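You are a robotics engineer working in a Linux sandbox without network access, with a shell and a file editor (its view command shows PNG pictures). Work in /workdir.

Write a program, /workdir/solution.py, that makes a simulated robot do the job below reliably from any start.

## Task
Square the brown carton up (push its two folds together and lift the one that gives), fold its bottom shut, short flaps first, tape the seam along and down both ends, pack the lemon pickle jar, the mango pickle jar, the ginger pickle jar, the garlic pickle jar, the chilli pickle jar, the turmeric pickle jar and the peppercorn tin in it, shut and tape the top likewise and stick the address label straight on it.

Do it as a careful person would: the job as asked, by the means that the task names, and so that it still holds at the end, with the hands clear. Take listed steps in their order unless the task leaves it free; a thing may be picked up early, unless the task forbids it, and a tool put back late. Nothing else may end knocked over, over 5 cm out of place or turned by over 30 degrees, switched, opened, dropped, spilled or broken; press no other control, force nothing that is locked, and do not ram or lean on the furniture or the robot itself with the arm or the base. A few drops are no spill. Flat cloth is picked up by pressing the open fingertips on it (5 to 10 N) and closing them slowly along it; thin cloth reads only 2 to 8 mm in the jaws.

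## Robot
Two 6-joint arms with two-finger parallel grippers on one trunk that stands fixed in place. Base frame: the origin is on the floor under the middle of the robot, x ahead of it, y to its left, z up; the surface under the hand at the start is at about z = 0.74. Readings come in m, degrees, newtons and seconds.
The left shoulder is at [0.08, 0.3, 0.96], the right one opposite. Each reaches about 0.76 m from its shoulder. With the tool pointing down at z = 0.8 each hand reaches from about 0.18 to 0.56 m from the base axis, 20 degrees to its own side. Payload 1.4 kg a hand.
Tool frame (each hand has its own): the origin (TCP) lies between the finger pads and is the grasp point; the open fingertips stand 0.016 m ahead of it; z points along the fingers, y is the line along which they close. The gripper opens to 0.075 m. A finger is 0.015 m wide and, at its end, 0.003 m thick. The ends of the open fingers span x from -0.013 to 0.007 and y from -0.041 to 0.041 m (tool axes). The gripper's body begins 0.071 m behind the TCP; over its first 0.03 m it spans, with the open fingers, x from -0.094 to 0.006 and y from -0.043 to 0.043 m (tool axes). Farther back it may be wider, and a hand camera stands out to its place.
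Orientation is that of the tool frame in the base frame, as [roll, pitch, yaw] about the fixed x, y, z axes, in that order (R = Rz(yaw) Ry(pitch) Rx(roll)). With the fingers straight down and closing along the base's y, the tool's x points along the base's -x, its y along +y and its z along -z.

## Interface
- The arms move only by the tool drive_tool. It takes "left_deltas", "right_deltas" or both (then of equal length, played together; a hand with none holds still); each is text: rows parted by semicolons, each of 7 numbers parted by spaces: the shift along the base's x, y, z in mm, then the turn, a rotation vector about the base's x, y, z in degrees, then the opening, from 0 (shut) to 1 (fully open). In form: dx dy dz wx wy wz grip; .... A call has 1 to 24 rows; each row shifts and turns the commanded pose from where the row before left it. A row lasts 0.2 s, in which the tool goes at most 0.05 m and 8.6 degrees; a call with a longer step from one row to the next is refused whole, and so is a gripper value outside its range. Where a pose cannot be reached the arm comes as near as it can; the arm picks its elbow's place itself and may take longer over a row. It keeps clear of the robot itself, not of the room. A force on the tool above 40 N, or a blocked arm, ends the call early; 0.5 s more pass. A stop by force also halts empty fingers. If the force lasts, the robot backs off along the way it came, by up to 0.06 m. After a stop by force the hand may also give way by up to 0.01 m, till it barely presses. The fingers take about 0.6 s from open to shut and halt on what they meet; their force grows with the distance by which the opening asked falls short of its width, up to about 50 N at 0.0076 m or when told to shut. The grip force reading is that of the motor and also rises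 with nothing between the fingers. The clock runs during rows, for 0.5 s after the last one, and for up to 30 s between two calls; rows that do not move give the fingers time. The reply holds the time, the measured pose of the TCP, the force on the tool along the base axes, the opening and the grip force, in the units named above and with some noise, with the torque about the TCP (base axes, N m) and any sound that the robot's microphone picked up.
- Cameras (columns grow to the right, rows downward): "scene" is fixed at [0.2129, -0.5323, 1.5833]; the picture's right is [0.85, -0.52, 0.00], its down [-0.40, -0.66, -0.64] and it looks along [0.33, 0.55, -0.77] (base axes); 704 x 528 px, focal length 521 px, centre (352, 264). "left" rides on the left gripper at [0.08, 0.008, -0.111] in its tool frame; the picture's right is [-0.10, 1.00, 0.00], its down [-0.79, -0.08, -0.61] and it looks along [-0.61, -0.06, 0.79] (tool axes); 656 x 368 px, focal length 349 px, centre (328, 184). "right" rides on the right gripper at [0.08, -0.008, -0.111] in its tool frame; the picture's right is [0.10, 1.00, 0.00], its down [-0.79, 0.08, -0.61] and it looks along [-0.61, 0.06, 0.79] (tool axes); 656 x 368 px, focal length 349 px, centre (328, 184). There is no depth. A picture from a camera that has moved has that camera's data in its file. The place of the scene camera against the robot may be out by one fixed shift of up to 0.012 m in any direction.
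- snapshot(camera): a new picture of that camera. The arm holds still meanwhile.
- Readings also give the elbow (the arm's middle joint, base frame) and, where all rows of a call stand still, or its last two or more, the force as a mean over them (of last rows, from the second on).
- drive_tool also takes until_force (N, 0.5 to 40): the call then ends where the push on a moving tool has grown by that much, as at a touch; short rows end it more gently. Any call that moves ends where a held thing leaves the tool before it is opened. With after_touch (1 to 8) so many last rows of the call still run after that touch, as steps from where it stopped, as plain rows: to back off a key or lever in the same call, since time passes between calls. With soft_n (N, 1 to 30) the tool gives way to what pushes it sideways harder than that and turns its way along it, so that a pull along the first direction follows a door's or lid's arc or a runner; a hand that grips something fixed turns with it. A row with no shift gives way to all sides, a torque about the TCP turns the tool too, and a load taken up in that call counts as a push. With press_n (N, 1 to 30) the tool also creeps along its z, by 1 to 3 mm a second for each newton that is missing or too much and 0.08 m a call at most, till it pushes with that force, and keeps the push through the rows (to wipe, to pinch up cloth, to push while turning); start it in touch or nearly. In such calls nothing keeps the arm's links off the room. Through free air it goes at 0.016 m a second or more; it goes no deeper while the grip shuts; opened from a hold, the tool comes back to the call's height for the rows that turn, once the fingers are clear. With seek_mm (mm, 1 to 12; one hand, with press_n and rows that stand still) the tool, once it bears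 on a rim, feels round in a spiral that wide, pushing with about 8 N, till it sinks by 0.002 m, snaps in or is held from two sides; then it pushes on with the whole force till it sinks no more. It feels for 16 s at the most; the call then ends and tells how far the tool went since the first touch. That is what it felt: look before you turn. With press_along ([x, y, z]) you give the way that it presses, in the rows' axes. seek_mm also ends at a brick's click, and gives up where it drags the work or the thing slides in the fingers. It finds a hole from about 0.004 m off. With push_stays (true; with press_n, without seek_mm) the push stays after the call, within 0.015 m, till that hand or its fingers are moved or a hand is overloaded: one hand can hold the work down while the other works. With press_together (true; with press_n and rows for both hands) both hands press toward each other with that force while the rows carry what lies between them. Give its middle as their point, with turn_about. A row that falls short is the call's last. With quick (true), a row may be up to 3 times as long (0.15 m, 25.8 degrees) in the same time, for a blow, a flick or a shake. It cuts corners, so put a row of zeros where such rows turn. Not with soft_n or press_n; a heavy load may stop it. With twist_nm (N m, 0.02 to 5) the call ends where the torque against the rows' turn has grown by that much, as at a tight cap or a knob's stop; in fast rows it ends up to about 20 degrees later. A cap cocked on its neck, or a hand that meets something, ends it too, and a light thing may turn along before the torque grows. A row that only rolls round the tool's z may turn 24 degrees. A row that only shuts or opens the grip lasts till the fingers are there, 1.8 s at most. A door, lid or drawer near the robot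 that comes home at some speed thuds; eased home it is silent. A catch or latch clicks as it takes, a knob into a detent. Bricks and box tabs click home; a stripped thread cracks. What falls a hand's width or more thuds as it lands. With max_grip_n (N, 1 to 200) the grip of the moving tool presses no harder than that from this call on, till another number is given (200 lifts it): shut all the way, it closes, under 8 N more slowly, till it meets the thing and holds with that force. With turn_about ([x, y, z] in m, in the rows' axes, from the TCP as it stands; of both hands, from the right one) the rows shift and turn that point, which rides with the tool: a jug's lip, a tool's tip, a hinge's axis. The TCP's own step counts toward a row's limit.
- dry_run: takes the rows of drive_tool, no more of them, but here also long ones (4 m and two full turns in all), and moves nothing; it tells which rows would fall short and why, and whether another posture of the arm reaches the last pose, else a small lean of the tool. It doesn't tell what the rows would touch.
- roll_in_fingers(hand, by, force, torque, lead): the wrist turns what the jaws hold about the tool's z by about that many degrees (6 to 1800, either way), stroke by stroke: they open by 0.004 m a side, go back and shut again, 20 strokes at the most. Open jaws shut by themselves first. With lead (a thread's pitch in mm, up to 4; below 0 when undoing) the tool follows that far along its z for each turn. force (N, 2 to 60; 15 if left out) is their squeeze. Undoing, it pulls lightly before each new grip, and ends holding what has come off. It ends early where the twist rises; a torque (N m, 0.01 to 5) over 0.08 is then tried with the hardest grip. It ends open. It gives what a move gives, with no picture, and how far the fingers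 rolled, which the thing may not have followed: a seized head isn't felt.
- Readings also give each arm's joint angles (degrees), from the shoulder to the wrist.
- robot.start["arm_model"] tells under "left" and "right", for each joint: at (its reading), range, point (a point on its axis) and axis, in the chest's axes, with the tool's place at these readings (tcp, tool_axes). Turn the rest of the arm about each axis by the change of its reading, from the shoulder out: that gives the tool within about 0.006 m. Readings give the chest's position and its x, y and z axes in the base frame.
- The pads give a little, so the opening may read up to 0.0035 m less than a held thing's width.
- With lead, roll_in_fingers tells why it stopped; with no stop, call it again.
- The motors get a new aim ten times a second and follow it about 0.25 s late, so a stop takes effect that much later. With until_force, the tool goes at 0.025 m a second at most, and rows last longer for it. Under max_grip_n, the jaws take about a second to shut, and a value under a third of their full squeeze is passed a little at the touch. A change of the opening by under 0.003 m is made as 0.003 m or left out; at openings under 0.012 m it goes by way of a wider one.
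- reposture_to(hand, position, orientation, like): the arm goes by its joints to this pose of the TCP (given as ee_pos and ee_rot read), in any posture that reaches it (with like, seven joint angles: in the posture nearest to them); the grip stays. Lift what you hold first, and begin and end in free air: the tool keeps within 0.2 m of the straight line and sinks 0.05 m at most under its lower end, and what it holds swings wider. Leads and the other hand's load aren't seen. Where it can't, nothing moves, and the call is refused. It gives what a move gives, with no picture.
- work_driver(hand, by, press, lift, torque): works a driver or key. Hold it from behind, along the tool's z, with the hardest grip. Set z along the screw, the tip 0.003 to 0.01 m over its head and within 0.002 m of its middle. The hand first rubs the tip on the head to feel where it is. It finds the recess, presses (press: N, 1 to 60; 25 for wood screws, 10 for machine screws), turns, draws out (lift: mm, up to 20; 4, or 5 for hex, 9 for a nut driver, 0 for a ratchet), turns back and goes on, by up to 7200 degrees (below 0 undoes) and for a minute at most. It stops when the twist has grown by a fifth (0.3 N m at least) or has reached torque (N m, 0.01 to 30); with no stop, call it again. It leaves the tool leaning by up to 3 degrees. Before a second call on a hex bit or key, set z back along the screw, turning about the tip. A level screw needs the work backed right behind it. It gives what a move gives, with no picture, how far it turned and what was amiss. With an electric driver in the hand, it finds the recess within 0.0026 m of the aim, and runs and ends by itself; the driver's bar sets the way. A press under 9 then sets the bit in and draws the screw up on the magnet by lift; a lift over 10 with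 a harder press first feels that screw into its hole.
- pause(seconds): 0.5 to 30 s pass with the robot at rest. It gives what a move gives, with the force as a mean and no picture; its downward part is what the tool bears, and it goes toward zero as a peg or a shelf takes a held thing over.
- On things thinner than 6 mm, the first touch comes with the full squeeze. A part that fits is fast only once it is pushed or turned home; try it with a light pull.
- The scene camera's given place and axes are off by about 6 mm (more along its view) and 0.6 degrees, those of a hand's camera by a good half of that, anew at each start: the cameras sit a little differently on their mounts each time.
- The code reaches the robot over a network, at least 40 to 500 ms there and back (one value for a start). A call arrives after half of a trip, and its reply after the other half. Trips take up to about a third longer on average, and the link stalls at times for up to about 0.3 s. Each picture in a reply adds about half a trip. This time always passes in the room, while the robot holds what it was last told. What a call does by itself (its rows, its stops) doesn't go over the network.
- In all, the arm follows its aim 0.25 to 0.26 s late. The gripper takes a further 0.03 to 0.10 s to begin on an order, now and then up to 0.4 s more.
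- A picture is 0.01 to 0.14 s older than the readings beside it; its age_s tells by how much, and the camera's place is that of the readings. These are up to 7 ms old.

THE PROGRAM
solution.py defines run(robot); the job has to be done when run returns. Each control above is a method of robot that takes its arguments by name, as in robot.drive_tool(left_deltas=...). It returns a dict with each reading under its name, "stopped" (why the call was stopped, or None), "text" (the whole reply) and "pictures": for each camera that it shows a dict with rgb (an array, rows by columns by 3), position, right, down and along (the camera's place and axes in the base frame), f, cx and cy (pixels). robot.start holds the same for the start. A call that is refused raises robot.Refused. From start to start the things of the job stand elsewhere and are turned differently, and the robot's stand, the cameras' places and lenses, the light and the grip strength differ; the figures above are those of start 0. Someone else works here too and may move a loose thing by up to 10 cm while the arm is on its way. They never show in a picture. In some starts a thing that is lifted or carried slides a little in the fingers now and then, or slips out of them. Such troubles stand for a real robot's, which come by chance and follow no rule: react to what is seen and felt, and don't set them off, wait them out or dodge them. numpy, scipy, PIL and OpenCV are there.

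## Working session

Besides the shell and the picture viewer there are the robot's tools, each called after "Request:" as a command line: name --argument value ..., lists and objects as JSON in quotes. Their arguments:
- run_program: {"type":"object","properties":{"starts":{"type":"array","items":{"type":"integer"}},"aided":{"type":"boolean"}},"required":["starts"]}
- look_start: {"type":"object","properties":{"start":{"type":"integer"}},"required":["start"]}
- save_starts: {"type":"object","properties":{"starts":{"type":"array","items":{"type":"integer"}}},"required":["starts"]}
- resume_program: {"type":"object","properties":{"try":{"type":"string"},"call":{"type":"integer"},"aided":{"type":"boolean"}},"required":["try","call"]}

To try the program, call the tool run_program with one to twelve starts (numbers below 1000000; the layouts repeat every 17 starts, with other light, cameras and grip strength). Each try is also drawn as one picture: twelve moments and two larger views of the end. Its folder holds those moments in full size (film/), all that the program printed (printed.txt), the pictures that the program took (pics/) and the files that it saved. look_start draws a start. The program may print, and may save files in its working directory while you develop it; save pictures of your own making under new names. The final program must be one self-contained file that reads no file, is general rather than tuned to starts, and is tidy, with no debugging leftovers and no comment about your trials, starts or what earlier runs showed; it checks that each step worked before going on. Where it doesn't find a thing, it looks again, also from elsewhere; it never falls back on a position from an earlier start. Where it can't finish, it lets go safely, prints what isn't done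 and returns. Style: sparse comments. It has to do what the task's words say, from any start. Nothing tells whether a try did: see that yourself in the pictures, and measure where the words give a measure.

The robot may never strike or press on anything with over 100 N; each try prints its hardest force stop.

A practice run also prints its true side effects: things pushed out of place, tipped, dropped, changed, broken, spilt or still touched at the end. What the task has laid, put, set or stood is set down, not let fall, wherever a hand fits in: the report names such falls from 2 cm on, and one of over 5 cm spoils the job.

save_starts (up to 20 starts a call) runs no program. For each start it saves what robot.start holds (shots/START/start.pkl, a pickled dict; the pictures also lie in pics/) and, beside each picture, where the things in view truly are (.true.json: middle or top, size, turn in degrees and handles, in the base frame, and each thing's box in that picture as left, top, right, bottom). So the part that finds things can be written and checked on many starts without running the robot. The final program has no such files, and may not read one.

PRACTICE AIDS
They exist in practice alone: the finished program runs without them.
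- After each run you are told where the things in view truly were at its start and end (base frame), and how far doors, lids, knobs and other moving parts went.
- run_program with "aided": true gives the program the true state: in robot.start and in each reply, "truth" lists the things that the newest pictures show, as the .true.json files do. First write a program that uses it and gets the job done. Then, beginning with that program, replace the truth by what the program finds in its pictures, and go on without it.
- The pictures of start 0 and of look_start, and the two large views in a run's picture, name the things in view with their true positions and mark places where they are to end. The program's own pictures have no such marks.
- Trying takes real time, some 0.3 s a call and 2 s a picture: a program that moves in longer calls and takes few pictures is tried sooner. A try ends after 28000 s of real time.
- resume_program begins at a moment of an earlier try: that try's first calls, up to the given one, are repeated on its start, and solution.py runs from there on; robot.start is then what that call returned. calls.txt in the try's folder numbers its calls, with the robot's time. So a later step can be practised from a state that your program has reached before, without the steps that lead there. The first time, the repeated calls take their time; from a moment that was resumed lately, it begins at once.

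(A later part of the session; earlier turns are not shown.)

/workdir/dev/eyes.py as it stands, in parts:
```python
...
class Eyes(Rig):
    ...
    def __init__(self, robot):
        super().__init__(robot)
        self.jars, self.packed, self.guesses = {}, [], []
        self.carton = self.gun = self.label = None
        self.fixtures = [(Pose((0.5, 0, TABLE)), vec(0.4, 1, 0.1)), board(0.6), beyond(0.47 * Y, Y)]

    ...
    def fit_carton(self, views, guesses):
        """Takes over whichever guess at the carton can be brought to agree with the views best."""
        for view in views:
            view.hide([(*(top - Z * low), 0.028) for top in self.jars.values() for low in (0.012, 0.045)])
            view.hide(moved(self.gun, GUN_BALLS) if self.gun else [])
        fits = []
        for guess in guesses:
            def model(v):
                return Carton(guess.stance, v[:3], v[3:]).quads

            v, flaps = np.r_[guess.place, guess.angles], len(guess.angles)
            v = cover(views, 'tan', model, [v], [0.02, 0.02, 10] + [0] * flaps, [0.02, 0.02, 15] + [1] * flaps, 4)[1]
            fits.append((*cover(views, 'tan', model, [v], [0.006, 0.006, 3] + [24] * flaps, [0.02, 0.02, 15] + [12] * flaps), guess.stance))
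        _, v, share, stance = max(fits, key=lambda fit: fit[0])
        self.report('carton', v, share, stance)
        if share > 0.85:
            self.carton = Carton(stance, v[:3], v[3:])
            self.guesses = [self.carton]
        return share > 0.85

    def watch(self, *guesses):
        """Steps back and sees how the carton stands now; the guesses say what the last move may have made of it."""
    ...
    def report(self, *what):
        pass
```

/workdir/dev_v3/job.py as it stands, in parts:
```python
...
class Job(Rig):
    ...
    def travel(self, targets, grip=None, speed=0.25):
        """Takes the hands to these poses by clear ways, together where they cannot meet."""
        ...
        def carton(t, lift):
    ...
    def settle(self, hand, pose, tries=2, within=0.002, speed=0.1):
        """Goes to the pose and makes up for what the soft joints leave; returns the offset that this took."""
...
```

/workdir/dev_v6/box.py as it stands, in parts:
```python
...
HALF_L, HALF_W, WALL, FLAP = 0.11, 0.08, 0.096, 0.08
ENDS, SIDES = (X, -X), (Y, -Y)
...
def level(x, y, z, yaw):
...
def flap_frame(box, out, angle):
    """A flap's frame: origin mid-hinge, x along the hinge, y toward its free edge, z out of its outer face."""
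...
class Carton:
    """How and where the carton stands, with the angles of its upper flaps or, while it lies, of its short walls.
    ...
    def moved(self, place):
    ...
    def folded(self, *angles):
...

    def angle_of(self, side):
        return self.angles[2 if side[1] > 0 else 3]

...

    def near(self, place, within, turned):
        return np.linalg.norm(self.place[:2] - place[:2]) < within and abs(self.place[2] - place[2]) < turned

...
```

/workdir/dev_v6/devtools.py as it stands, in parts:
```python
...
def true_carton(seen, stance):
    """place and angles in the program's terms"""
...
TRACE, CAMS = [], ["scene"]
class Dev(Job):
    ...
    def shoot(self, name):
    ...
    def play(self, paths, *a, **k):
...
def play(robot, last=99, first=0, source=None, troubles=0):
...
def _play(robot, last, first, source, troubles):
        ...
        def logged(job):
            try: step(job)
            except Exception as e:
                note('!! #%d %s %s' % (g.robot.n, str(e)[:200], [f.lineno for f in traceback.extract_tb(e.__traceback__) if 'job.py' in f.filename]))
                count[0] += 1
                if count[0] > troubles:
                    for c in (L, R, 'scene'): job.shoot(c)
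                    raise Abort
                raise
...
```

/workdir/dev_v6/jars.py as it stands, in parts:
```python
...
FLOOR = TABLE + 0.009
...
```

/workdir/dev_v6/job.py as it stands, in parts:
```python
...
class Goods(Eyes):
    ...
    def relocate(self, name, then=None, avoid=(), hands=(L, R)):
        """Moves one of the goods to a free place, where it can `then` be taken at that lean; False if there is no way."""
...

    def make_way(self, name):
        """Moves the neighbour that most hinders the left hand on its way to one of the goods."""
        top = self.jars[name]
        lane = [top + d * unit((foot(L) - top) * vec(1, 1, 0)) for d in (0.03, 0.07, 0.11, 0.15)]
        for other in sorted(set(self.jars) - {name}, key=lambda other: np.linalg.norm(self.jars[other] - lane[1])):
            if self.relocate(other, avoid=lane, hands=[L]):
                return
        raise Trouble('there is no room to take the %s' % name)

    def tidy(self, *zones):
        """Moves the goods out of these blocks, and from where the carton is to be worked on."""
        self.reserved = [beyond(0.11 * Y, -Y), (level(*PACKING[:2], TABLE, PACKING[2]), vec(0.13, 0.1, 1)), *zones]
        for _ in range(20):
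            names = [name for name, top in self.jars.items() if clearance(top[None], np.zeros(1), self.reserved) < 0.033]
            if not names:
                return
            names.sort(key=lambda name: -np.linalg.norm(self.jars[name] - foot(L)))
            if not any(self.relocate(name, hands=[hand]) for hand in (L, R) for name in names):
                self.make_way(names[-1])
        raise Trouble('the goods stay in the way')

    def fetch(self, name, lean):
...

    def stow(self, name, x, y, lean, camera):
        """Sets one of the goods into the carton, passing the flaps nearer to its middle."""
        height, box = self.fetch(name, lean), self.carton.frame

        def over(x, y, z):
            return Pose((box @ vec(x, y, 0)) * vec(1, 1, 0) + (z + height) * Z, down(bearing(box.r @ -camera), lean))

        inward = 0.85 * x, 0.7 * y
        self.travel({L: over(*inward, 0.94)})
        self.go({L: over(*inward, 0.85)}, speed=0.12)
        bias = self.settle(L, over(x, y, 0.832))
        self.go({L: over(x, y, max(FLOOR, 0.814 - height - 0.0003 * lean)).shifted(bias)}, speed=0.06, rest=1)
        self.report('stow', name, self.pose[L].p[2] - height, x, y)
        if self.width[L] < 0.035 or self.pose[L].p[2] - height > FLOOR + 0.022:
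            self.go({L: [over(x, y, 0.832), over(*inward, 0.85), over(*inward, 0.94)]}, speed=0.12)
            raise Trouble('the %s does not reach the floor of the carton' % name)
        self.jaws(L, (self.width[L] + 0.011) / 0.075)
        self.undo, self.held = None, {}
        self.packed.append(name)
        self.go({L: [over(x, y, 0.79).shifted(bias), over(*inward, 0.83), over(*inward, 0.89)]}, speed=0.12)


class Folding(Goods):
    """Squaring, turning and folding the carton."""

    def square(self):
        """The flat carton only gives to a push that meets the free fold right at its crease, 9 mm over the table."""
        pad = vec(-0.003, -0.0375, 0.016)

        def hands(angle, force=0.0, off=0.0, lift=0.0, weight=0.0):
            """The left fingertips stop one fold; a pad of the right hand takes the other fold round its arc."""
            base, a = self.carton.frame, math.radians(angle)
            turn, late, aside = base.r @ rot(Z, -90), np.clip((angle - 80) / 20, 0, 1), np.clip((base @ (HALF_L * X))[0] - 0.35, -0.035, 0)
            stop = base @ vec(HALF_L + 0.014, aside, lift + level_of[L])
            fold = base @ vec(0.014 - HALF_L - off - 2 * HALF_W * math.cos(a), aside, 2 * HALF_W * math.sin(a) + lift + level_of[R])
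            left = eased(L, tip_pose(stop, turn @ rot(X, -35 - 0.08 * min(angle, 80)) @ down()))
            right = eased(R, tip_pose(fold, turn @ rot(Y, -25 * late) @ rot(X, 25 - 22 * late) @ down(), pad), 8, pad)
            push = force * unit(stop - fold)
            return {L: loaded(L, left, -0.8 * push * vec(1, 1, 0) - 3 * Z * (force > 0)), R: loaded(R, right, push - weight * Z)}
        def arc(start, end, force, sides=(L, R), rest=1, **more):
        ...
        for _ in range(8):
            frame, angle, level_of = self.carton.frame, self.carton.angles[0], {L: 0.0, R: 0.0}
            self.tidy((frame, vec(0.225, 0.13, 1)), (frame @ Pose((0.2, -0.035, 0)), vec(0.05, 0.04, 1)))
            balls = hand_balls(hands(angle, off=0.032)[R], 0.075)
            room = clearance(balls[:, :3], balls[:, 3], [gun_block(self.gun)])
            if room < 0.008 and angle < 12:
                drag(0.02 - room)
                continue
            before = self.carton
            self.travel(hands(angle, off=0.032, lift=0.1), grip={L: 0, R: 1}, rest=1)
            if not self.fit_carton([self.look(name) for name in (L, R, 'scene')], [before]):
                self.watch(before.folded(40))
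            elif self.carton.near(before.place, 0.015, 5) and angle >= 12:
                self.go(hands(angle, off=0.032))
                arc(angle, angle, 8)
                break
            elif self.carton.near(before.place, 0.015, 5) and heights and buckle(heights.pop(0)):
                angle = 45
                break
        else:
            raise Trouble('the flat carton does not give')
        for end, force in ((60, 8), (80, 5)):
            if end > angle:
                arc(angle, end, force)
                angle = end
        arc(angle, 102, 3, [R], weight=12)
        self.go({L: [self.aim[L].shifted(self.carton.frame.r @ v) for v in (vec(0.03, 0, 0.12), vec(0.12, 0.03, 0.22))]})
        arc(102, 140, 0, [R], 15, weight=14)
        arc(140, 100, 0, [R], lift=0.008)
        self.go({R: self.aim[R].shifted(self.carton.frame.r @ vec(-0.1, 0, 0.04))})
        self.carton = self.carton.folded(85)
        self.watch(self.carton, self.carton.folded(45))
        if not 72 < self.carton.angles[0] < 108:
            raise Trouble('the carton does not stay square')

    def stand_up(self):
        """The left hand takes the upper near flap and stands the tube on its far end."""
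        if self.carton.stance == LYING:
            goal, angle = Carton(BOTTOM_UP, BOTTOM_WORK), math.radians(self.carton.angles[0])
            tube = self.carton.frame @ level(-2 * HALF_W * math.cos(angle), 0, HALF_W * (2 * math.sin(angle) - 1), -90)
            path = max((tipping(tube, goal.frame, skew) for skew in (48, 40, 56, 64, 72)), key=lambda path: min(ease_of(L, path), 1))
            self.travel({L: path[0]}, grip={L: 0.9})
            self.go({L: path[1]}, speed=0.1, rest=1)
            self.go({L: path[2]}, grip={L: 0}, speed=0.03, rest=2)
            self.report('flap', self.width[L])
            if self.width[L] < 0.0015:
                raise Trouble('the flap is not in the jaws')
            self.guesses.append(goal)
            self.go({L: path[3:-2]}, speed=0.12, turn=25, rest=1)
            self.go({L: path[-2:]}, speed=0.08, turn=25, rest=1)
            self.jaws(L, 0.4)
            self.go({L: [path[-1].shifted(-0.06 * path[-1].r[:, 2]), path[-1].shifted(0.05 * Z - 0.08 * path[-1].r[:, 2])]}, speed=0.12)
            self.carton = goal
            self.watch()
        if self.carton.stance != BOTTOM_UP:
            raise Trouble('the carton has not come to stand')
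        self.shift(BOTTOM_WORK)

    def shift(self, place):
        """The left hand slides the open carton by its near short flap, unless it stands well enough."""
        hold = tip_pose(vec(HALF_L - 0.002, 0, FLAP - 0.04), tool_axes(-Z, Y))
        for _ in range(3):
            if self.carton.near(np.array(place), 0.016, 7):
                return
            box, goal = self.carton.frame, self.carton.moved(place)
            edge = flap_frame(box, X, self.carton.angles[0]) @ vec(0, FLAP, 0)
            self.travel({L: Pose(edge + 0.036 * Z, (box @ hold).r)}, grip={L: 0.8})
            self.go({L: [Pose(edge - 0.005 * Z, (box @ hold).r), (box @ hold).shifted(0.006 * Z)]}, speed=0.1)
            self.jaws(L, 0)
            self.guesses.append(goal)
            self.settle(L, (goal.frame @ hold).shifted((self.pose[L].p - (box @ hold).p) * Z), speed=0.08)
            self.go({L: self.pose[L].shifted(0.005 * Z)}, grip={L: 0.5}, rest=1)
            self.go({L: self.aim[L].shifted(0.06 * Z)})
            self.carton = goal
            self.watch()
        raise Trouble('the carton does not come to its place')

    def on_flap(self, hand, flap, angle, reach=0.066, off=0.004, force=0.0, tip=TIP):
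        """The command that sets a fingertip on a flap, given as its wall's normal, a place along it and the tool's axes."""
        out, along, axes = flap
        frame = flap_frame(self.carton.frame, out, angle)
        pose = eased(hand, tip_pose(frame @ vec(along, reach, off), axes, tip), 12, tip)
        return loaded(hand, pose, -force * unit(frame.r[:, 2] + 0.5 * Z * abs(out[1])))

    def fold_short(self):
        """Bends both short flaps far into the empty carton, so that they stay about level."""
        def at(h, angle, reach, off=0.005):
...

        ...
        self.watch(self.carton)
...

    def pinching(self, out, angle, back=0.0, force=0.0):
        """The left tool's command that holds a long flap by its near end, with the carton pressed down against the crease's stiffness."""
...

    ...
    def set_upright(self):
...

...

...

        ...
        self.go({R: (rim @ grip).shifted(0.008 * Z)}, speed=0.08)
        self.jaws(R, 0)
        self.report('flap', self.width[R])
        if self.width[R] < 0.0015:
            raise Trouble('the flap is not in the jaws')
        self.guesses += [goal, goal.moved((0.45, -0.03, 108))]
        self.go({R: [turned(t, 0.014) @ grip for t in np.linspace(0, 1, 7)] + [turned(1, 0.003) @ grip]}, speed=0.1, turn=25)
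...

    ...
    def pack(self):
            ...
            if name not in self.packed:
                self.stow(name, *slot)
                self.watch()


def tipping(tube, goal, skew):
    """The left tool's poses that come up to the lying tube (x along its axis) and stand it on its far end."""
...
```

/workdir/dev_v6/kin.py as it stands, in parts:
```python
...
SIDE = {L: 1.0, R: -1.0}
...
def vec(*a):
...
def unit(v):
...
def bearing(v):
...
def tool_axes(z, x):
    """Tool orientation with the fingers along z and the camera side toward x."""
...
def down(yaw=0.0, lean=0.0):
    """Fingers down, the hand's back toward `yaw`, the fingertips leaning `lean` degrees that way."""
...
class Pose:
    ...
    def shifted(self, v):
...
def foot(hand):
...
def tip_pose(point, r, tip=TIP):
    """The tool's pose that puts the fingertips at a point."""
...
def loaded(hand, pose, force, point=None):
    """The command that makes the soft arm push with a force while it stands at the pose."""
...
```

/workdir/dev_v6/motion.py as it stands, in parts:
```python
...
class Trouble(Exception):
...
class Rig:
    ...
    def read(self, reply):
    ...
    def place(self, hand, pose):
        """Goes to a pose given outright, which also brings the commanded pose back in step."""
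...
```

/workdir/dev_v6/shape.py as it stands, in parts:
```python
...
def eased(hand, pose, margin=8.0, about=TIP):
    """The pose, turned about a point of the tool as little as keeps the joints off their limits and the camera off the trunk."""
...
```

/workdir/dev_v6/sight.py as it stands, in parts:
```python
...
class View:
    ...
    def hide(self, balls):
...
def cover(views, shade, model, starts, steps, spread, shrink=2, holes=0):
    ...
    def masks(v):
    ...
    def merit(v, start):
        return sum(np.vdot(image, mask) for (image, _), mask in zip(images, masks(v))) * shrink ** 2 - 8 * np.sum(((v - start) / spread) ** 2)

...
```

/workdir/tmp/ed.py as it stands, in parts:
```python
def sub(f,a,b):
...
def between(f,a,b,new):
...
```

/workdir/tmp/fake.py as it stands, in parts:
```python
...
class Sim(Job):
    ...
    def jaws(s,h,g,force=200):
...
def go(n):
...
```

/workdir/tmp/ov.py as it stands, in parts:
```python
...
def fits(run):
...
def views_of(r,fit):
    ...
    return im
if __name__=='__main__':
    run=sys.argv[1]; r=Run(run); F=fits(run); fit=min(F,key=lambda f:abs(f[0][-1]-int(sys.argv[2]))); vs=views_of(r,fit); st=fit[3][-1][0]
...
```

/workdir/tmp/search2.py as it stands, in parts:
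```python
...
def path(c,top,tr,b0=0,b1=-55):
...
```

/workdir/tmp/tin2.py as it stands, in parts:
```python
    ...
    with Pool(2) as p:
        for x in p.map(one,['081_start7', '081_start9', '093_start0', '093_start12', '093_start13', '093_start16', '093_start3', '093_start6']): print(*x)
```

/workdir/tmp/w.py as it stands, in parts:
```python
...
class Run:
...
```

```bash
cd /workdir/tmp; cat > fx.py <<'E'
from ov import *
import sight, inspect
from multiprocessing import Pool
src=inspect.getsource(sight.cover)
def variant(pen):
    ns=dict(vars(sight)); exec(src.replace("8 * np.sum(((v - start) / spread) ** 2)",pen),ns); return ns['cover']
V={'now':(variant("8 * np.sum(((v - start) / spread) ** 2)"),12),
   'r3':(variant("320 * np.sum(np.log1p(((v - start) / spread) ** 2 / 40))"),2),
   'r1':(variant("200 * np.sum(np.log1p(((v - start) / spread) ** 2 / 25))"),0.7),
   'r0':(variant("400 * np.sum(np.log1p(((v - start) / spread) ** 2 / 50))"),0.4)}
def one(a):
    run,k=a; r=Run(run); fit=fits(run)[k]; st=fit[3][-1][0]; t=true_carton(fit[-1],st)
    if st==LYING or t is None: return None
    vs=views_of(r,fit)
    for view in vs:
        view.hide([(*(top - Z * low), 0.028) for top in fit[5].values() for low in (0.012, 0.045)]); view.hide(moved(fit[6], GUN_BALLS) if fit[6] else [])
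    g=np.r_[fit[3][-1][1],np.where(np.abs(np.nan_to_num(t[3:]))<15,0,fit[3][-1][2])]; out=[]
    for name,(cv,sp) in V.items():
        model=lambda v: Carton(st,v[:3],v[3:]).quads
        v=cv(vs,'tan',model,[g],[.02,.02,10]+[0]*4,[.02,.02,15]+[1]*4,4)[1]
        _,v,sh=cv(vs,'tan',model,[v],[.006,.006,3]+[24]*4,[.02,.02,15]+[sp]*4)
        out.append(np.r_[(v-t)[:2]*1e3,(v-t)[2:],sh])
    return run,fit[0][-1],st,t,np.array(out)
if __name__=='__main__':
    jobs=[(run,k) for run in ['093_start0','093_start13','093_start16','093_start3','093_start6'] for k in range(len(fits(run)))][:-4]
    with Pool(2) as p: res=[x for x in p.map(one,jobs) if x]
    for run,n,st,t,o in res: print(run[4:],n,st[:3],' | '.join(' '.join('%.0f'%x for x in e[:7]) for e in o))
    print(np.sqrt(np.nanmean(np.array([x[4] for x in res])**2,0)).round(1))
E
OMP_NUM_THREADS=1 python fx.py
```

```text
start13 123 bot -13 5 4 6 -7 -0 8 | -13 6 5 2 -1 -0 8 | -13 5 4 0 0 -0 5 | -13 5 4 0 0 -0 5
start13 133 bot -4 1 1 4 -8 1 nan | -4 0 1 1 0 2 nan | -4 1 1 1 0 -0 nan | -4 0 1 -0 0 -0 nan
start16 123 bot -2 -1 1 1 14 -2 -2 | -4 -0 0 1 -2 -1 -2 | -4 -0 0 0 0 -1 2 | -4 -0 0 0 0 -0 2
start16 134 bot 1 -2 -0 -2 14 -3 nan | 0 0 -0 -1 -2 -3 nan | 0 0 -0 -0 0 -1 nan | 0 1 -0 -0 0 -0 nan
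start16 155 bot -8 4 4 2 64 -6 9 | -5 2 4 0 64 1 10 | -3 1 4 -10 64 3 11 | -3 1 4 -10 64 3 12
start3 107 bot -7 3 3 5 -7 -0 nan | -7 3 3 1 -4 -0 nan | -6 3 3 -1 0 1 nan | -6 3 3 -1 0 -0 nan
start3 118 bot -3 -1 1 -1 -3 6 nan | -2 -1 1 -2 -2 4 nan | -3 -1 1 -1 0 -0 nan | -3 -1 1 -1 0 -0 nan
start6 131 bot -4 2 2 5 18 -1 -7 | -3 3 2 3 -1 -1 4 | -3 3 2 0 0 -1 4 | -3 3 2 0 0 -1 4
start6 142 bot -5 1 0 1 19 7 -6 | -5 3 1 3 1 -1 4 | -6 3 1 1 0 -1 4 | -6 3 1 1 0 -1 4
start6 162 bot -3 3 -0 -10 -11 -1 nan | -3 3 -0 -10 -11 -1 nan | -3 3 -0 -10 -11 1 nan | -3 3 -0 -10 -11 1 nan
start6 207 bot -5 5 1 -1 -3 2 2 | -5 3 0 -1 -3 1 0 | -5 3 0 -1 -3 -2 -1 | -5 3 0 -1 -3 -2 -2
start6 272 bot -6 3 0 nan -3 3 8 | -5 4 1 nan -3 -0 -0 | -5 3 1 nan -3 -0 -0 | -5 3 1 nan -3 -0 -0
start6 286 on  -1 11 -1 nan -2 -1 nan | -1 11 -1 nan -2 -1 nan | -1 11 -1 nan -1 -1 nan | -1 11 -1 nan -1 -1 nan
start6 301 upr -2 8 -0 3 11 2 nan | -2 9 -0 0 8 0 nan | -2 9 -0 -1 -1 0 nan | -2 9 -0 -1 -1 0 nan
start6 312 upr -3 6 -1 4 5 0 10 | -5 7 -2 3 1 0 4 | -6 7 -2 2 -1 1 -0 | -6 7 -2 1 -1 0 -0
start6 329 upr -4 5 -1 4 11 1 9 | -5 6 -2 4 6 0 0 | -5 6 -2 2 1 0 -0 | -5 6 -2 1 1 0 -0
start6 355 upr -5 6 -1 5 5 1 8 | -4 5 -0 3 5 1 1 | -4 6 -0 2 1 1 0 | -4 5 0 1 1 0 -0
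[[ 5.3  4.9  1.8  4.4 18.4  2.9  7.4  0.9]
 [ 5.   4.9  1.8  3.4 16.   1.6  4.5  0.9]
 [ 4.9  4.9  1.9  4.  15.7  1.1  4.3  0.9]
 [ 4.9  4.8  1.9  3.9 15.7  1.   4.6  0.9]]
```

```bash
cd /workdir/tmp; cat > e2.py <<'E'
from ed import *
sub('sight.py',"        return sum(np.vdot(image, mask) for (image, _), mask in zip(images, masks(v))) * shrink ** 2 - 8 * np.sum(((v - start) / spread) ** 2)",
"        doubt = 200 * np.sum(np.log1p(((v - start) / spread) ** 2 / 25))\n        return sum(np.vdot(image, mask) for (image, _), mask in zip(images, masks(v))) * shrink ** 2 - doubt")
sub('eyes.py',"[0.02, 0.02, 15] + [12] * flaps)","[0.02, 0.02, 15] + [1] * flaps)")
between('box.py','    def angle_of','    def near','''    def angle_of(self, out):
        return self.angles[np.argmax(np.dot(ENDS + SIDES, out))]

    def with_flap(self, out, angle):
        return self.folded(*np.where(np.dot(ENDS + SIDES, out) > 0.5, angle, self.angles))

''')
between('jars.py','SLOTS =','FLOOR','''SLOTS = [(-0.081, 0, 35, X), (0.081, 0, 0, X), (-0.045, 0.051, 0, Y), (-0.045, -0.051, 0, -Y),
         (0.045, 0.051, 0, Y), (0.045, -0.051, 0, -Y), (0.004, 0, 0, X)]
''')
between('job.py','    def make_way','    def tidy','''    def make_way(self, name):
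        """Moves the neighbour that most hinders the left hand on its way to one of the goods."""
        top = self.jars[name]
        lane = [top + d * unit((foot(L) - top) * vec(1, 1, 0)) for d in (0.03, 0.07, 0.11, 0.15)]
        for other in sorted(set(self.jars) - {name}, key=lambda other: np.linalg.norm(self.jars[other] - lane[1])):
            if self.given_way[name, other] < 2 and self.relocate(other, avoid=lane, hands=[L]):
                self.given_way[name, other] += 1
                return
        raise Trouble('there is no room to take the %s' % name)

''')
sub('eyes.py',"self.jars, self.packed, self.guesses = {}, [], []","self.jars, self.packed, self.guesses, self.given_way = {}, [], [], collections.Counter()")
between('job.py','    def stow','class Folding','''    def stow(self, name, x, y, lean, camera):
        """Lowers one of the goods into the carton well clear of the flaps, and only then moves it up to the wall."""
        height, box = self.fetch(name, lean), self.carton.frame
        low = max(FLOOR, 0.814 - height - 0.0003 * lean)

        def over(along, across, z):
            return Pose((box @ vec(along * x, across * y, 0)) * vec(1, 1, 0) + (z + height) * Z, down(bearing(box.r @ -camera), lean))

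        self.travel({L: over(0.8, 0.65, 0.94)})
        self.go({L: over(0.8, 0.65, 0.85)}, speed=0.12)
        bias = self.settle(L, over(0.85, 0.82, 0.832))
        self.go({L: [over(0.85, 0.82, low + 0.012).shifted(bias), over(1, 1, low + 0.008).shifted(bias)]}, speed=0.06)
        self.go({L: over(1, 1, low - 0.002).shifted(bias)}, speed=0.04, rest=1)
        self.report('stow', name, self.pose[L].p[2] - height, x, y)
        if self.width[L] < 0.035 or self.pose[L].p[2] - height > FLOOR + 0.022:
            self.go({L: [over(0.85, 0.82, 0.832), over(0.8, 0.65, 0.85), over(0.8, 0.65, 0.94)]}, speed=0.12)
            raise Trouble('the %s does not reach the floor of the carton' % name)
        self.jaws(L, (self.width[L] + 0.011) / 0.075)
        self.undo, self.held = None, {}
        self.packed.append(name)
        self.go({L: [over(0.95, 0.95, 0.79).shifted(bias), over(0.8, 0.65, 0.83), over(0.8, 0.65, 0.89)]}, speed=0.12)


''')
sub('job.py','''                self.stow(name, *slot)
                self.watch()
''','''                before = self.carton
                self.stow(name, *slot)
                self.watch()
                if self.carton.near(before.place, 0.012, 5):
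                    self.carton = before
''')
sub('job.py',"arc(102, 140, 0, [R], 15, weight=14)\n        arc(140, 100","arc(102, 134, 0, [R], 15, weight=12)\n        arc(134, 100")
sub('job.py','''    """Squaring, turning and folding the carton."""
''','''    """Squaring, turning and folding the carton."""

    def pinch(self, hand):
        self.jaws(hand, 0)
        self.report('flap', self.width[hand])
        if self.width[hand] < 0.0015:
            raise Trouble('the flap is not in the jaws')
''')
sub('job.py','''            self.go({L: path[2]}, grip={L: 0}, speed=0.03, rest=2)
            self.report('flap', self.width[L])
            if self.width[L] < 0.0015:
                raise Trouble('the flap is not in the jaws')
''','''            self.go({L: path[2]}, grip={L: 0}, speed=0.03)
            self.pinch(L)
''')
sub('job.py','''        self.jaws(L, 0)
        self.report('flap', self.width[L])
        if self.width[L] < 0.0015:
            raise Trouble('the flap is not in the jaws')
''','''        self.pinch(L)
''')
sub('job.py','''        self.jaws(R, 0)
        self.report('flap', self.width[R])
        if self.width[R] < 0.0015:
            raise Trouble('the flap is not in the jaws')
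''','''        self.pinch(R)
''')
sub('job.py',"tipping(tube, goal.frame, skew)","tipping(tube, goal.frame.shifted(vec(0.02, 0.003, 0)), skew)")
between('job.py','    def shift','    def on_flap','''    def shift(self, place):
        """The left hand slides the open carton by its near short flap, till it stands well enough."""
        hold, aim = tip_pose(vec(HALF_L - 0.002, 0, FLAP - 0.04), tool_axes(-Z, Y)), np.array(place, float)
        for k in range(4):
            if self.carton.near(np.array(place), 0.011 + 0.003 * k, 4 + k):
                return
            box, goal = self.carton.frame, self.carton.moved(place)
            edge = flap_frame(box, X, self.carton.angles[0]) @ vec(0, FLAP, 0)
            self.travel({L: Pose(edge + 0.036 * Z, (box @ hold).r)}, grip={L: 0.8})
            self.go({L: [Pose(edge - 0.005 * Z, (box @ hold).r), (box @ hold).shifted(0.006 * Z)]}, speed=0.1)
            self.pinch(L)
            self.guesses.append(goal)
            self.settle(L, (goal.moved(aim).frame @ hold).shifted((self.pose[L].p - (box @ hold).p) * Z), speed=0.08)
            self.go({L: self.pose[L].shifted(0.005 * Z)}, grip={L: 0.5}, rest=1)
            self.go({L: self.aim[L].shifted(0.06 * Z)})
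            self.carton = goal
            self.watch()
            aim += 0.6 * np.clip(place - self.carton.place, (-0.02, -0.02, -8), (0.02, 0.02, 8))
        if not self.carton.near(np.array(place), 0.025, 9):
            raise Trouble('the carton does not come to its place')

''')
between('job.py','    def fold_short','    def pinching','''    def start_short(self, out):
        """Starts a short flap by the right wrist; pushed from upright, it would shear the open tube."""
        def holding(angle, back=0.0, force=0.0):
            pinch = tip_pose((0.053 + back) * Y - 0.005 * out, tool_axes(-0.64 * out - Y, out))
            return loaded(R, eased(R, flap_frame(self.carton.frame, out, angle) @ pinch, 6), -force * Z)

        start = self.carton.angle_of(out)
        self.travel({R: holding(start, 0.055)}, grip={R: 0.7})
        self.go({R: holding(start)}, speed=0.1, rest=1)
        self.pinch(R)
        self.go({R: [holding(angle, force=3) for angle in np.linspace(start, 52, 5)]}, turn=25, rest=3)
        self.go({R: holding(30)}, turn=25)
        self.go({R: holding(28)}, grip={R: 0.3}, rest=1)
        self.go({R: holding(28, 0.055)}, speed=0.12)
        self.carton = self.carton.with_flap(out, 25)
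        self.report('pressed')

    def fold_short(self):
        """Bends both short flaps far into the empty carton, so that they stay about level."""
        def at(h, angle, reach, off=0.005):
            axes = down(self.carton.place[2] + 90 + 90 * SIDE[h], np.interp(angle, (60, 110, 163), (30, 26, 13)))
            return self.on_flap(h, (X * SIDE[h], 0, axes), angle, reach, off, np.clip(0.05 * angle - 1, 0, 6))

        for out in ENDS:
            if self.carton.angle_of(out) < 18:
                self.start_short(out)
        self.watch(self.carton)
        start = min(*self.carton.angles[:2], 60) - 5
        steps = [step for step in ((40, 0.066), (65, 0.066), (90, 0.06), (110, 0.06), (135, 0.054), (163, 0.05)) if step[0] > start]
        self.travel({h: at(h, start, 0.1, 0.025) for h in (L, R)}, grip={L: 0, R: 0})
        self.go({h: [at(h, start, 0.066, 0.016)] + [at(h, *step) for step in steps] for h in (L, R)}, speed=0.1, rest=4)
        self.go({h: [at(h, *step) for step in steps[-2:-6:-1]] + [at(h, 50, 0.11)] for h in (L, R)}, speed=0.15)
        self.carton = self.carton.folded(90, 90, *self.carton.angles[2:])
        self.watch(self.carton)
        if min(self.carton.angles[:2]) < 65:
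            raise Trouble('a short flap stands up again')

''')
E
python e2.py; OMP_NUM_THREADS=1 timeout 550 python fake.py 0 3 6 12 | cut -c1-200
```

```text
0 cpu 7 robot 897 ch36 le0 [gun 80] [gun 80] le35 ma36 ma0 gi0 ga0 ch0 tu0 pe0 [gun 97] | 
3 cpu 8 robot 968 le54 gi0 ma0 [gun 18] [gun 18] le46 le35 ma0 gi0 ga0 ch26 ch0 tu0 pe36 pe0 [gun 30] | 
6 cpu 9 robot 960 tu26 ch0 ma0 ch0 [gun 80] [gun 80] le35 ma0 gi26 gi0 ga0 ch0 tu0 pe36 pe0 [gun 97] | 
12 cpu 7 robot 981 tu46 ga26 pe0 le0 gi0 [gun 85] [gun 85] le35 ma0 gi0 ga0 ch26 ch0 tu46 tu0 pe0 [gun 110] | 
```

```bash
cd /workdir; cat > solution.py <<'E'
import sys; sys.path.insert(0,'/workdir/dev')
from devtools import *
def run(robot):
    TRACE.extend([4,9]); play(robot, troubles=1)
E
python - <<'E'
import re
s=open('/workdir/dev/devtools.py').read()
s=s.replace("""                if count[0] > troubles:
                    for c in (L, R, 'scene'): job.shoot(c)
                    raise Abort""","""                for c in (L, R, 'scene'): job.shoot(c)
                if count[0] > troubles: raise Abort""")
open('/workdir/dev/devtools.py','w').write(s)
E
```

```text
(no output)
```

Request:
run_program --starts '[0,1,2,3,4,5,7,8,10,12,13,16]' --aided true

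```text
start 0: the program ran to its end; ended at 991 s after 668 calls; force stops 0; side effects: none; picture: runs/094_start0/film.png
truly, at the start (base frame, m): brown carton middle [0.401, 0.014, 0.742], turned -78.0 degrees; lemon pickle jar middle [0.308, 0.204, 0.775], turned 126.0 degrees; brown carton inside top [0.36, 0.005, 0.824], turned -78.0 degrees; mango pickle jar middle [0.564, 0.45, 0.775], turned 49.0 degrees; ginger pickle jar middle [0.432, 0.452, 0.775], turned 179.0 degrees; garlic pickle jar middle [0.304, 0.289, 0.775], turned 35.0 degrees; chilli pickle jar middle [0.623, 0.077, 0.775], turned -30.0 degrees; turmeric pickle jar middle [0.412, 0.331, 0.775], turned 7.0 degrees; peppercorn tin middle [0.55, 0.165, 0.766], turned -175.0 degrees; address label middle [0.766, -0.304, 0.815], turned -66.0 degrees; brown carton left bottom flap middle [0.312, 0.026, 0.748], turned to 0.0 degrees (shut 90.0, open 0.0); brown carton front bottom flap middle [0.315, -0.004, 0.742], turned to -0.0 degrees (shut 90.0, open 0.0); brown carton back bottom flap middle [0.349, -0.161, 0.751], turned to 0.0 degrees (shut 90.0, open 0.0); brown carton left wall middle [0.395, 0.044, 0.748], turned to 2.0 degrees (shut 90.0, open 0.0); brown carton right bottom flap middle [0.359, -0.189, 0.745], turned to -0.0 degrees (shut 90.0, open 0.0); brown carton back wall middle [0.435, -0.142, 0.751], turned to 178.0 degrees (shut 90.0, open 0.0)
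truly, at the end (base frame, m): brown carton middle [0.37, -0.033, 0.79], turned 116.0 degrees; garlic pickle jar middle [0.493, 0.002, 0.782], turned -117.0 degrees; turmeric pickle jar middle [0.451, 0.071, 0.782], turned -151.0 degrees; address label middle [0.766, -0.304, 0.815], turned -66.0 degrees; red tape gun middle [0.452, -0.333, 0.769], turned 53.0 degrees; brown carton right top flap middle [0.411, 0.069, 0.836], turned to 87.9 degrees (shut 90.0, open 0.0); brown carton right wall middle [0.393, 0.105, 0.79], turned to 89.1 degrees (shut 90.0, open 0.0); lemon half middle [0.435, -0.585, 0.757], turned -90.0 degrees; lemon coaster middle [0.435, -0.585, 0.743], turned -90.0 degrees; slatted press cage middle [0.345, -0.65, 0.768], turned -90.0 degrees; brown carton front top flap middle [0.399, -0.018, 0.863], turned to 52.3 degrees (shut 90.0, open 0.0); brown carton back top flap middle [0.487, 0.028, 0.863], turned to 52.4 degrees (shut 90.0, open 0.0); brown carton left top flap middle [0.474, -0.059, 0.836], turned to 87.9 degrees (shut 90.0, open 0.0); wooden plunger middle [0.525, -0.635, 0.765], turned -90.0 degrees; brown carton left wall middle [0.492, -0.095, 0.79], turned to 89.1 degrees (shut 90.0, open 0.0)
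truly, parts that move: brown carton left bottom flap turns from 90 (shut) to 0 (open) degrees: 0 at the start, -0.9 to 166.5 on the way, 89.7 at the end; brown carton front bottom flap turns from 90 (shut) to 0 (open) degrees: -0 at the start, -2.8 to 90.4 on the way, 90 at the end; brown carton back bottom flap turns from 90 (shut) to 0 (open) degrees: 0 at the start, -16.5 to 90.5 on the way, 90 at the end; brown carton left wall turns from 90 (shut) to 0 (open) degrees: 2 at the start, 2 to 135 on the way, 89.1 at the end; brown carton right bottom flap turns from 90 (shut) to 0 (open) degrees: -0 at the start, -6.5 to 170.9 on the way, 89.7 at the end; brown carton back wall turns from 90 (shut) to 0 (open) degrees: 178 at the start, 45 to 178 on the way, 90.9 at the end; brown carton left top flap turns from 90 (shut) to 0 (open) degrees: 0 at the start, -5.8 to 99.8 on the way, 87.9 at the end; brown carton front top flap turns from 90 (shut) to 0 (open) degrees: -0 at the start, -0.3 to 90.3 on the way, 52.3 at the end
Trouble: stopped in row 4 (left hand): the held thing left the tool; the commanded pose is now the measured one
ABORTED

start 1: the program ran to its end; ended at 680 s after 476 calls; force stops 0; side effects: none; picture: runs/094_start1/film.png
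truly, at the start (base frame, m): brown carton middle [0.396, -0.011, 0.742], turned -100.0 degrees; lemon pickle jar middle [0.498, 0.161, 0.775], turned 104.0 degrees; brown carton inside top [0.354, -0.003, 0.823], turned -100.0 degrees; mango pickle jar middle [0.265, 0.215, 0.775], turned 162.0 degrees; ginger pickle jar middle [0.386, 0.178, 0.775], turned -117.0 degrees; garlic pickle jar middle [0.505, 0.296, 0.775], turned 149.0 degrees; chilli pickle jar middle [0.585, 0.089, 0.775], turned -107.0 degrees; turmeric pickle jar middle [0.619, 0.296, 0.775], turned 59.0 degrees; peppercorn tin middle [0.579, -0.012, 0.766], turned 5.0 degrees; address label middle [0.649, -0.354, 0.815], turned -66.0 degrees; brown carton back bottom flap middle [0.28, -0.152, 0.751], turned to 0.0 degrees (shut 90.0, open 0.0); brown carton left bottom flap middle [0.318, 0.034, 0.748], turned to 0.0 degrees (shut 90.0, open 0.0); brown carton front bottom flap middle [0.308, 0.005, 0.742], turned to 0.0 degrees (shut 90.0, open 0.0); brown carton right bottom flap middle [0.278, -0.182, 0.745], turned to -0.0 degrees (shut 90.0, open 0.0); brown carton back wall middle [0.367, -0.168, 0.751], turned to 178.0 degrees (shut 90.0, open 0.0); brown carton left wall middle [0.401, 0.019, 0.748], turned to 2.0 degrees (shut 90.0, open 0.0)
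truly, at the end (base frame, m): brown carton middle [0.332, -0.023, 0.79], turned 139.0 degrees; lemon pickle jar middle [0.44, -0.009, 0.782], turned 143.0 degrees; turmeric pickle jar middle [0.558, 0.275, 0.765], turned 114.0 degrees; peppercorn tin middle [0.493, 0.396, 0.766], turned 38.0 degrees; address label middle [0.649, -0.354, 0.815], turned -66.0 degrees; brown carton right top flap middle [0.297, 0.114, 0.875], turned to -1.0 degrees (shut 90.0, open 0.0); brown carton back top flap middle [0.433, 0.105, 0.879], turned to 1.0 degrees (shut 90.0, open 0.0); brown carton front top flap middle [0.331, -0.023, 0.879], turned to -0.2 degrees (shut 90.0, open 0.0); brown carton right wall middle [0.298, 0.114, 0.79], turned to 87.6 degrees (shut 90.0, open 0.0); brown carton left top flap middle [0.468, -0.032, 0.875], turned to -1.2 degrees (shut 90.0, open 0.0); brown carton back wall middle [0.433, 0.105, 0.79], turned to 92.4 degrees (shut 90.0, open 0.0); red tape gun middle [0.364, -0.406, 0.769], turned 46.0 degrees; brown carton left wall middle [0.467, -0.032, 0.79], turned to 87.6 degrees (shut 90.0, open 0.0); brown carton front bottom flap middle [0.358, 0.008, 0.742], turned to 90.2 degrees (shut 90.0, open 0.0); label feeder middle [0.673, -0.343, 0.777], turned -66.0 degrees
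truly, parts that move: brown carton back bottom flap turns from 90 (shut) to 0 (open) degrees: 0 at the start, -14.2 to 90.5 on the way, 90.1 at the end; brown carton left bottom flap turns from 90 (shut) to 0 (open) degrees: 0 at the start, -1.9 to 166.1 on the way, 89.8 at the end; brown carton front bottom flap turns from 90 (shut) to 0 (open) degrees: 0 at the start, -1.7 to 90.4 on the way, 90.2 at the end; brown carton right bottom flap turns from 90 (shut) to 0 (open) degrees: -0 at the start, -0 to 169 on the way, 89.9 at the end; brown carton back wall turns from 90 (shut) to 0 (open) degrees: 178 at the start, 45 to 178 on the way, 92.4 at the end; brown carton left wall turns from 90 (shut) to 0 (open) degrees: 2 at the start, 2 to 135 on the way, 87.6 at the end; brown carton left top flap turns from 90 (shut) to 0 (open) degrees: 0 at the start, -4 to 2.5 on the way, -1.2 at the end; brown carton front top flap turns from 90 (shut) to 0 (open) degrees: 0 at the start, -0.7 to 1.4 on the way, -0.2 at the end
Trouble: the turmeric pickle jar is not to be seen
ABORTED

start 2: the program ran to its end; ended at 138 s after 107 calls; force stops 0; side effects: pc lemon is still touched; picture: runs/094_start2/film.png
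truly, at the start (base frame, m): brown carton middle [0.435, -0.07, 0.742], turned -90.0 degrees; lemon pickle jar middle [0.317, 0.129, 0.775], turned -117.0 degrees; brown carton inside top [0.393, -0.07, 0.823], turned -90.0 degrees; mango pickle jar middle [0.483, 0.282, 0.775], turned -104.0 degrees; ginger pickle jar middle [0.449, 0.101, 0.775], turned -111.0 degrees; garlic pickle jar middle [0.392, 0.271, 0.775], turned -17.0 degrees; chilli pickle jar middle [0.429, 0.181, 0.775], turned 22.0 degrees; turmeric pickle jar middle [0.296, 0.252, 0.775], turned 52.0 degrees; peppercorn tin middle [0.537, 0.171, 0.766], turned 158.0 degrees; address label middle [0.65, -0.41, 0.815], turned -90.0 degrees; brown carton left bottom flap middle [0.35, -0.04, 0.748], turned to 0.0 degrees (shut 90.0, open 0.0); brown carton front bottom flap middle [0.346, -0.07, 0.742], turned to 0.0 degrees (shut 90.0, open 0.0); brown carton left wall middle [0.435, -0.04, 0.748], turned to 2.0 degrees (shut 90.0, open 0.0); brown carton back bottom flap middle [0.346, -0.23, 0.751], turned to 0.0 degrees (shut 90.0, open 0.0); brown carton right bottom flap middle [0.35, -0.26, 0.745], turned to -0.0 degrees (shut 90.0, open 0.0); brown carton back wall middle [0.435, -0.23, 0.751], turned to 178.0 degrees (shut 90.0, open 0.0)
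truly, at the end (base frame, m): brown carton middle [0.435, -0.07, 0.742], turned -90.0 degrees; lemon pickle jar middle [0.298, 0.395, 0.787], turned -96.0 degrees; brown carton inside top [0.393, -0.07, 0.823], turned -90.0 degrees; mango pickle jar middle [0.483, 0.282, 0.775], turned -104.0 degrees; ginger pickle jar middle [0.394, 0.396, 0.775], turned -82.0 degrees; garlic pickle jar middle [0.392, 0.271, 0.775], turned -17.0 degrees; chilli pickle jar middle [0.431, 0.336, 0.775], turned -45.0 degrees; turmeric pickle jar middle [0.296, 0.252, 0.775], turned 52.0 degrees; peppercorn tin middle [0.494, 0.383, 0.766], turned -71.0 degrees; address label middle [0.65, -0.41, 0.815], turned -90.0 degrees; red tape gun middle [0.433, -0.47, 0.769], turned 0.0 degrees; brown carton right wall middle [0.435, -0.26, 0.745], turned to 2.0 degrees (shut 90.0, open 0.0); brown carton right bottom flap middle [0.35, -0.26, 0.745], turned to -0.0 degrees (shut 90.0, open 0.0); brown carton back wall middle [0.435, -0.23, 0.751], turned to 178.0 degrees (shut 90.0, open 0.0); brown carton back bottom flap middle [0.346, -0.23, 0.751], turned to 0.0 degrees (shut 90.0, open 0.0); brown carton right top flap middle [0.52, -0.26, 0.745], turned to -0.0 degrees (shut 90.0, open 0.0)
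truly, parts that move: brown carton left bottom flap turns from 90 (shut) to 0 (open) degrees: 0 at the start, 0 to 0 on the way, 0 at the end; brown carton front bottom flap turns from 90 (shut) to 0 (open) degrees: 0 at the start, 0 to 0 on the way, 0 at the end; brown carton left wall turns from 90 (shut) to 0 (open) degrees: 2 at the start, 2 to 2 on the way, 2 at the end; brown carton back bottom flap turns from 90 (shut) to 0 (open) degrees: 0 at the start, 0 to 0 on the way, 0 at the end; brown carton right bottom flap turns from 90 (shut) to 0 (open) degrees: -0 at the start, -0 to -0 on the way, -0 at the end; brown carton back wall turns from 90 (shut) to 0 (open) degrees: 178 at the start, 178 to 178 on the way, 178 at the end; brown carton left top flap turns from 90 (shut) to 0 (open) degrees: 0 at the start, 0 to 0 on the way, 0 at the end; brown carton front top flap turns from 90 (shut) to 0 (open) degrees: 0 at the start, 0 to 0 on the way, 0 at the end
Trouble: stopped in row 1 (left hand): the arm was blocked (hand on something outside); the commanded pose is now the measured one
ABORTED

start 3: the program ran to its end; ended at 177 s after 136 calls; force stops 0; side effects: pc carton is still touched; picture: runs/094_start3/film.png
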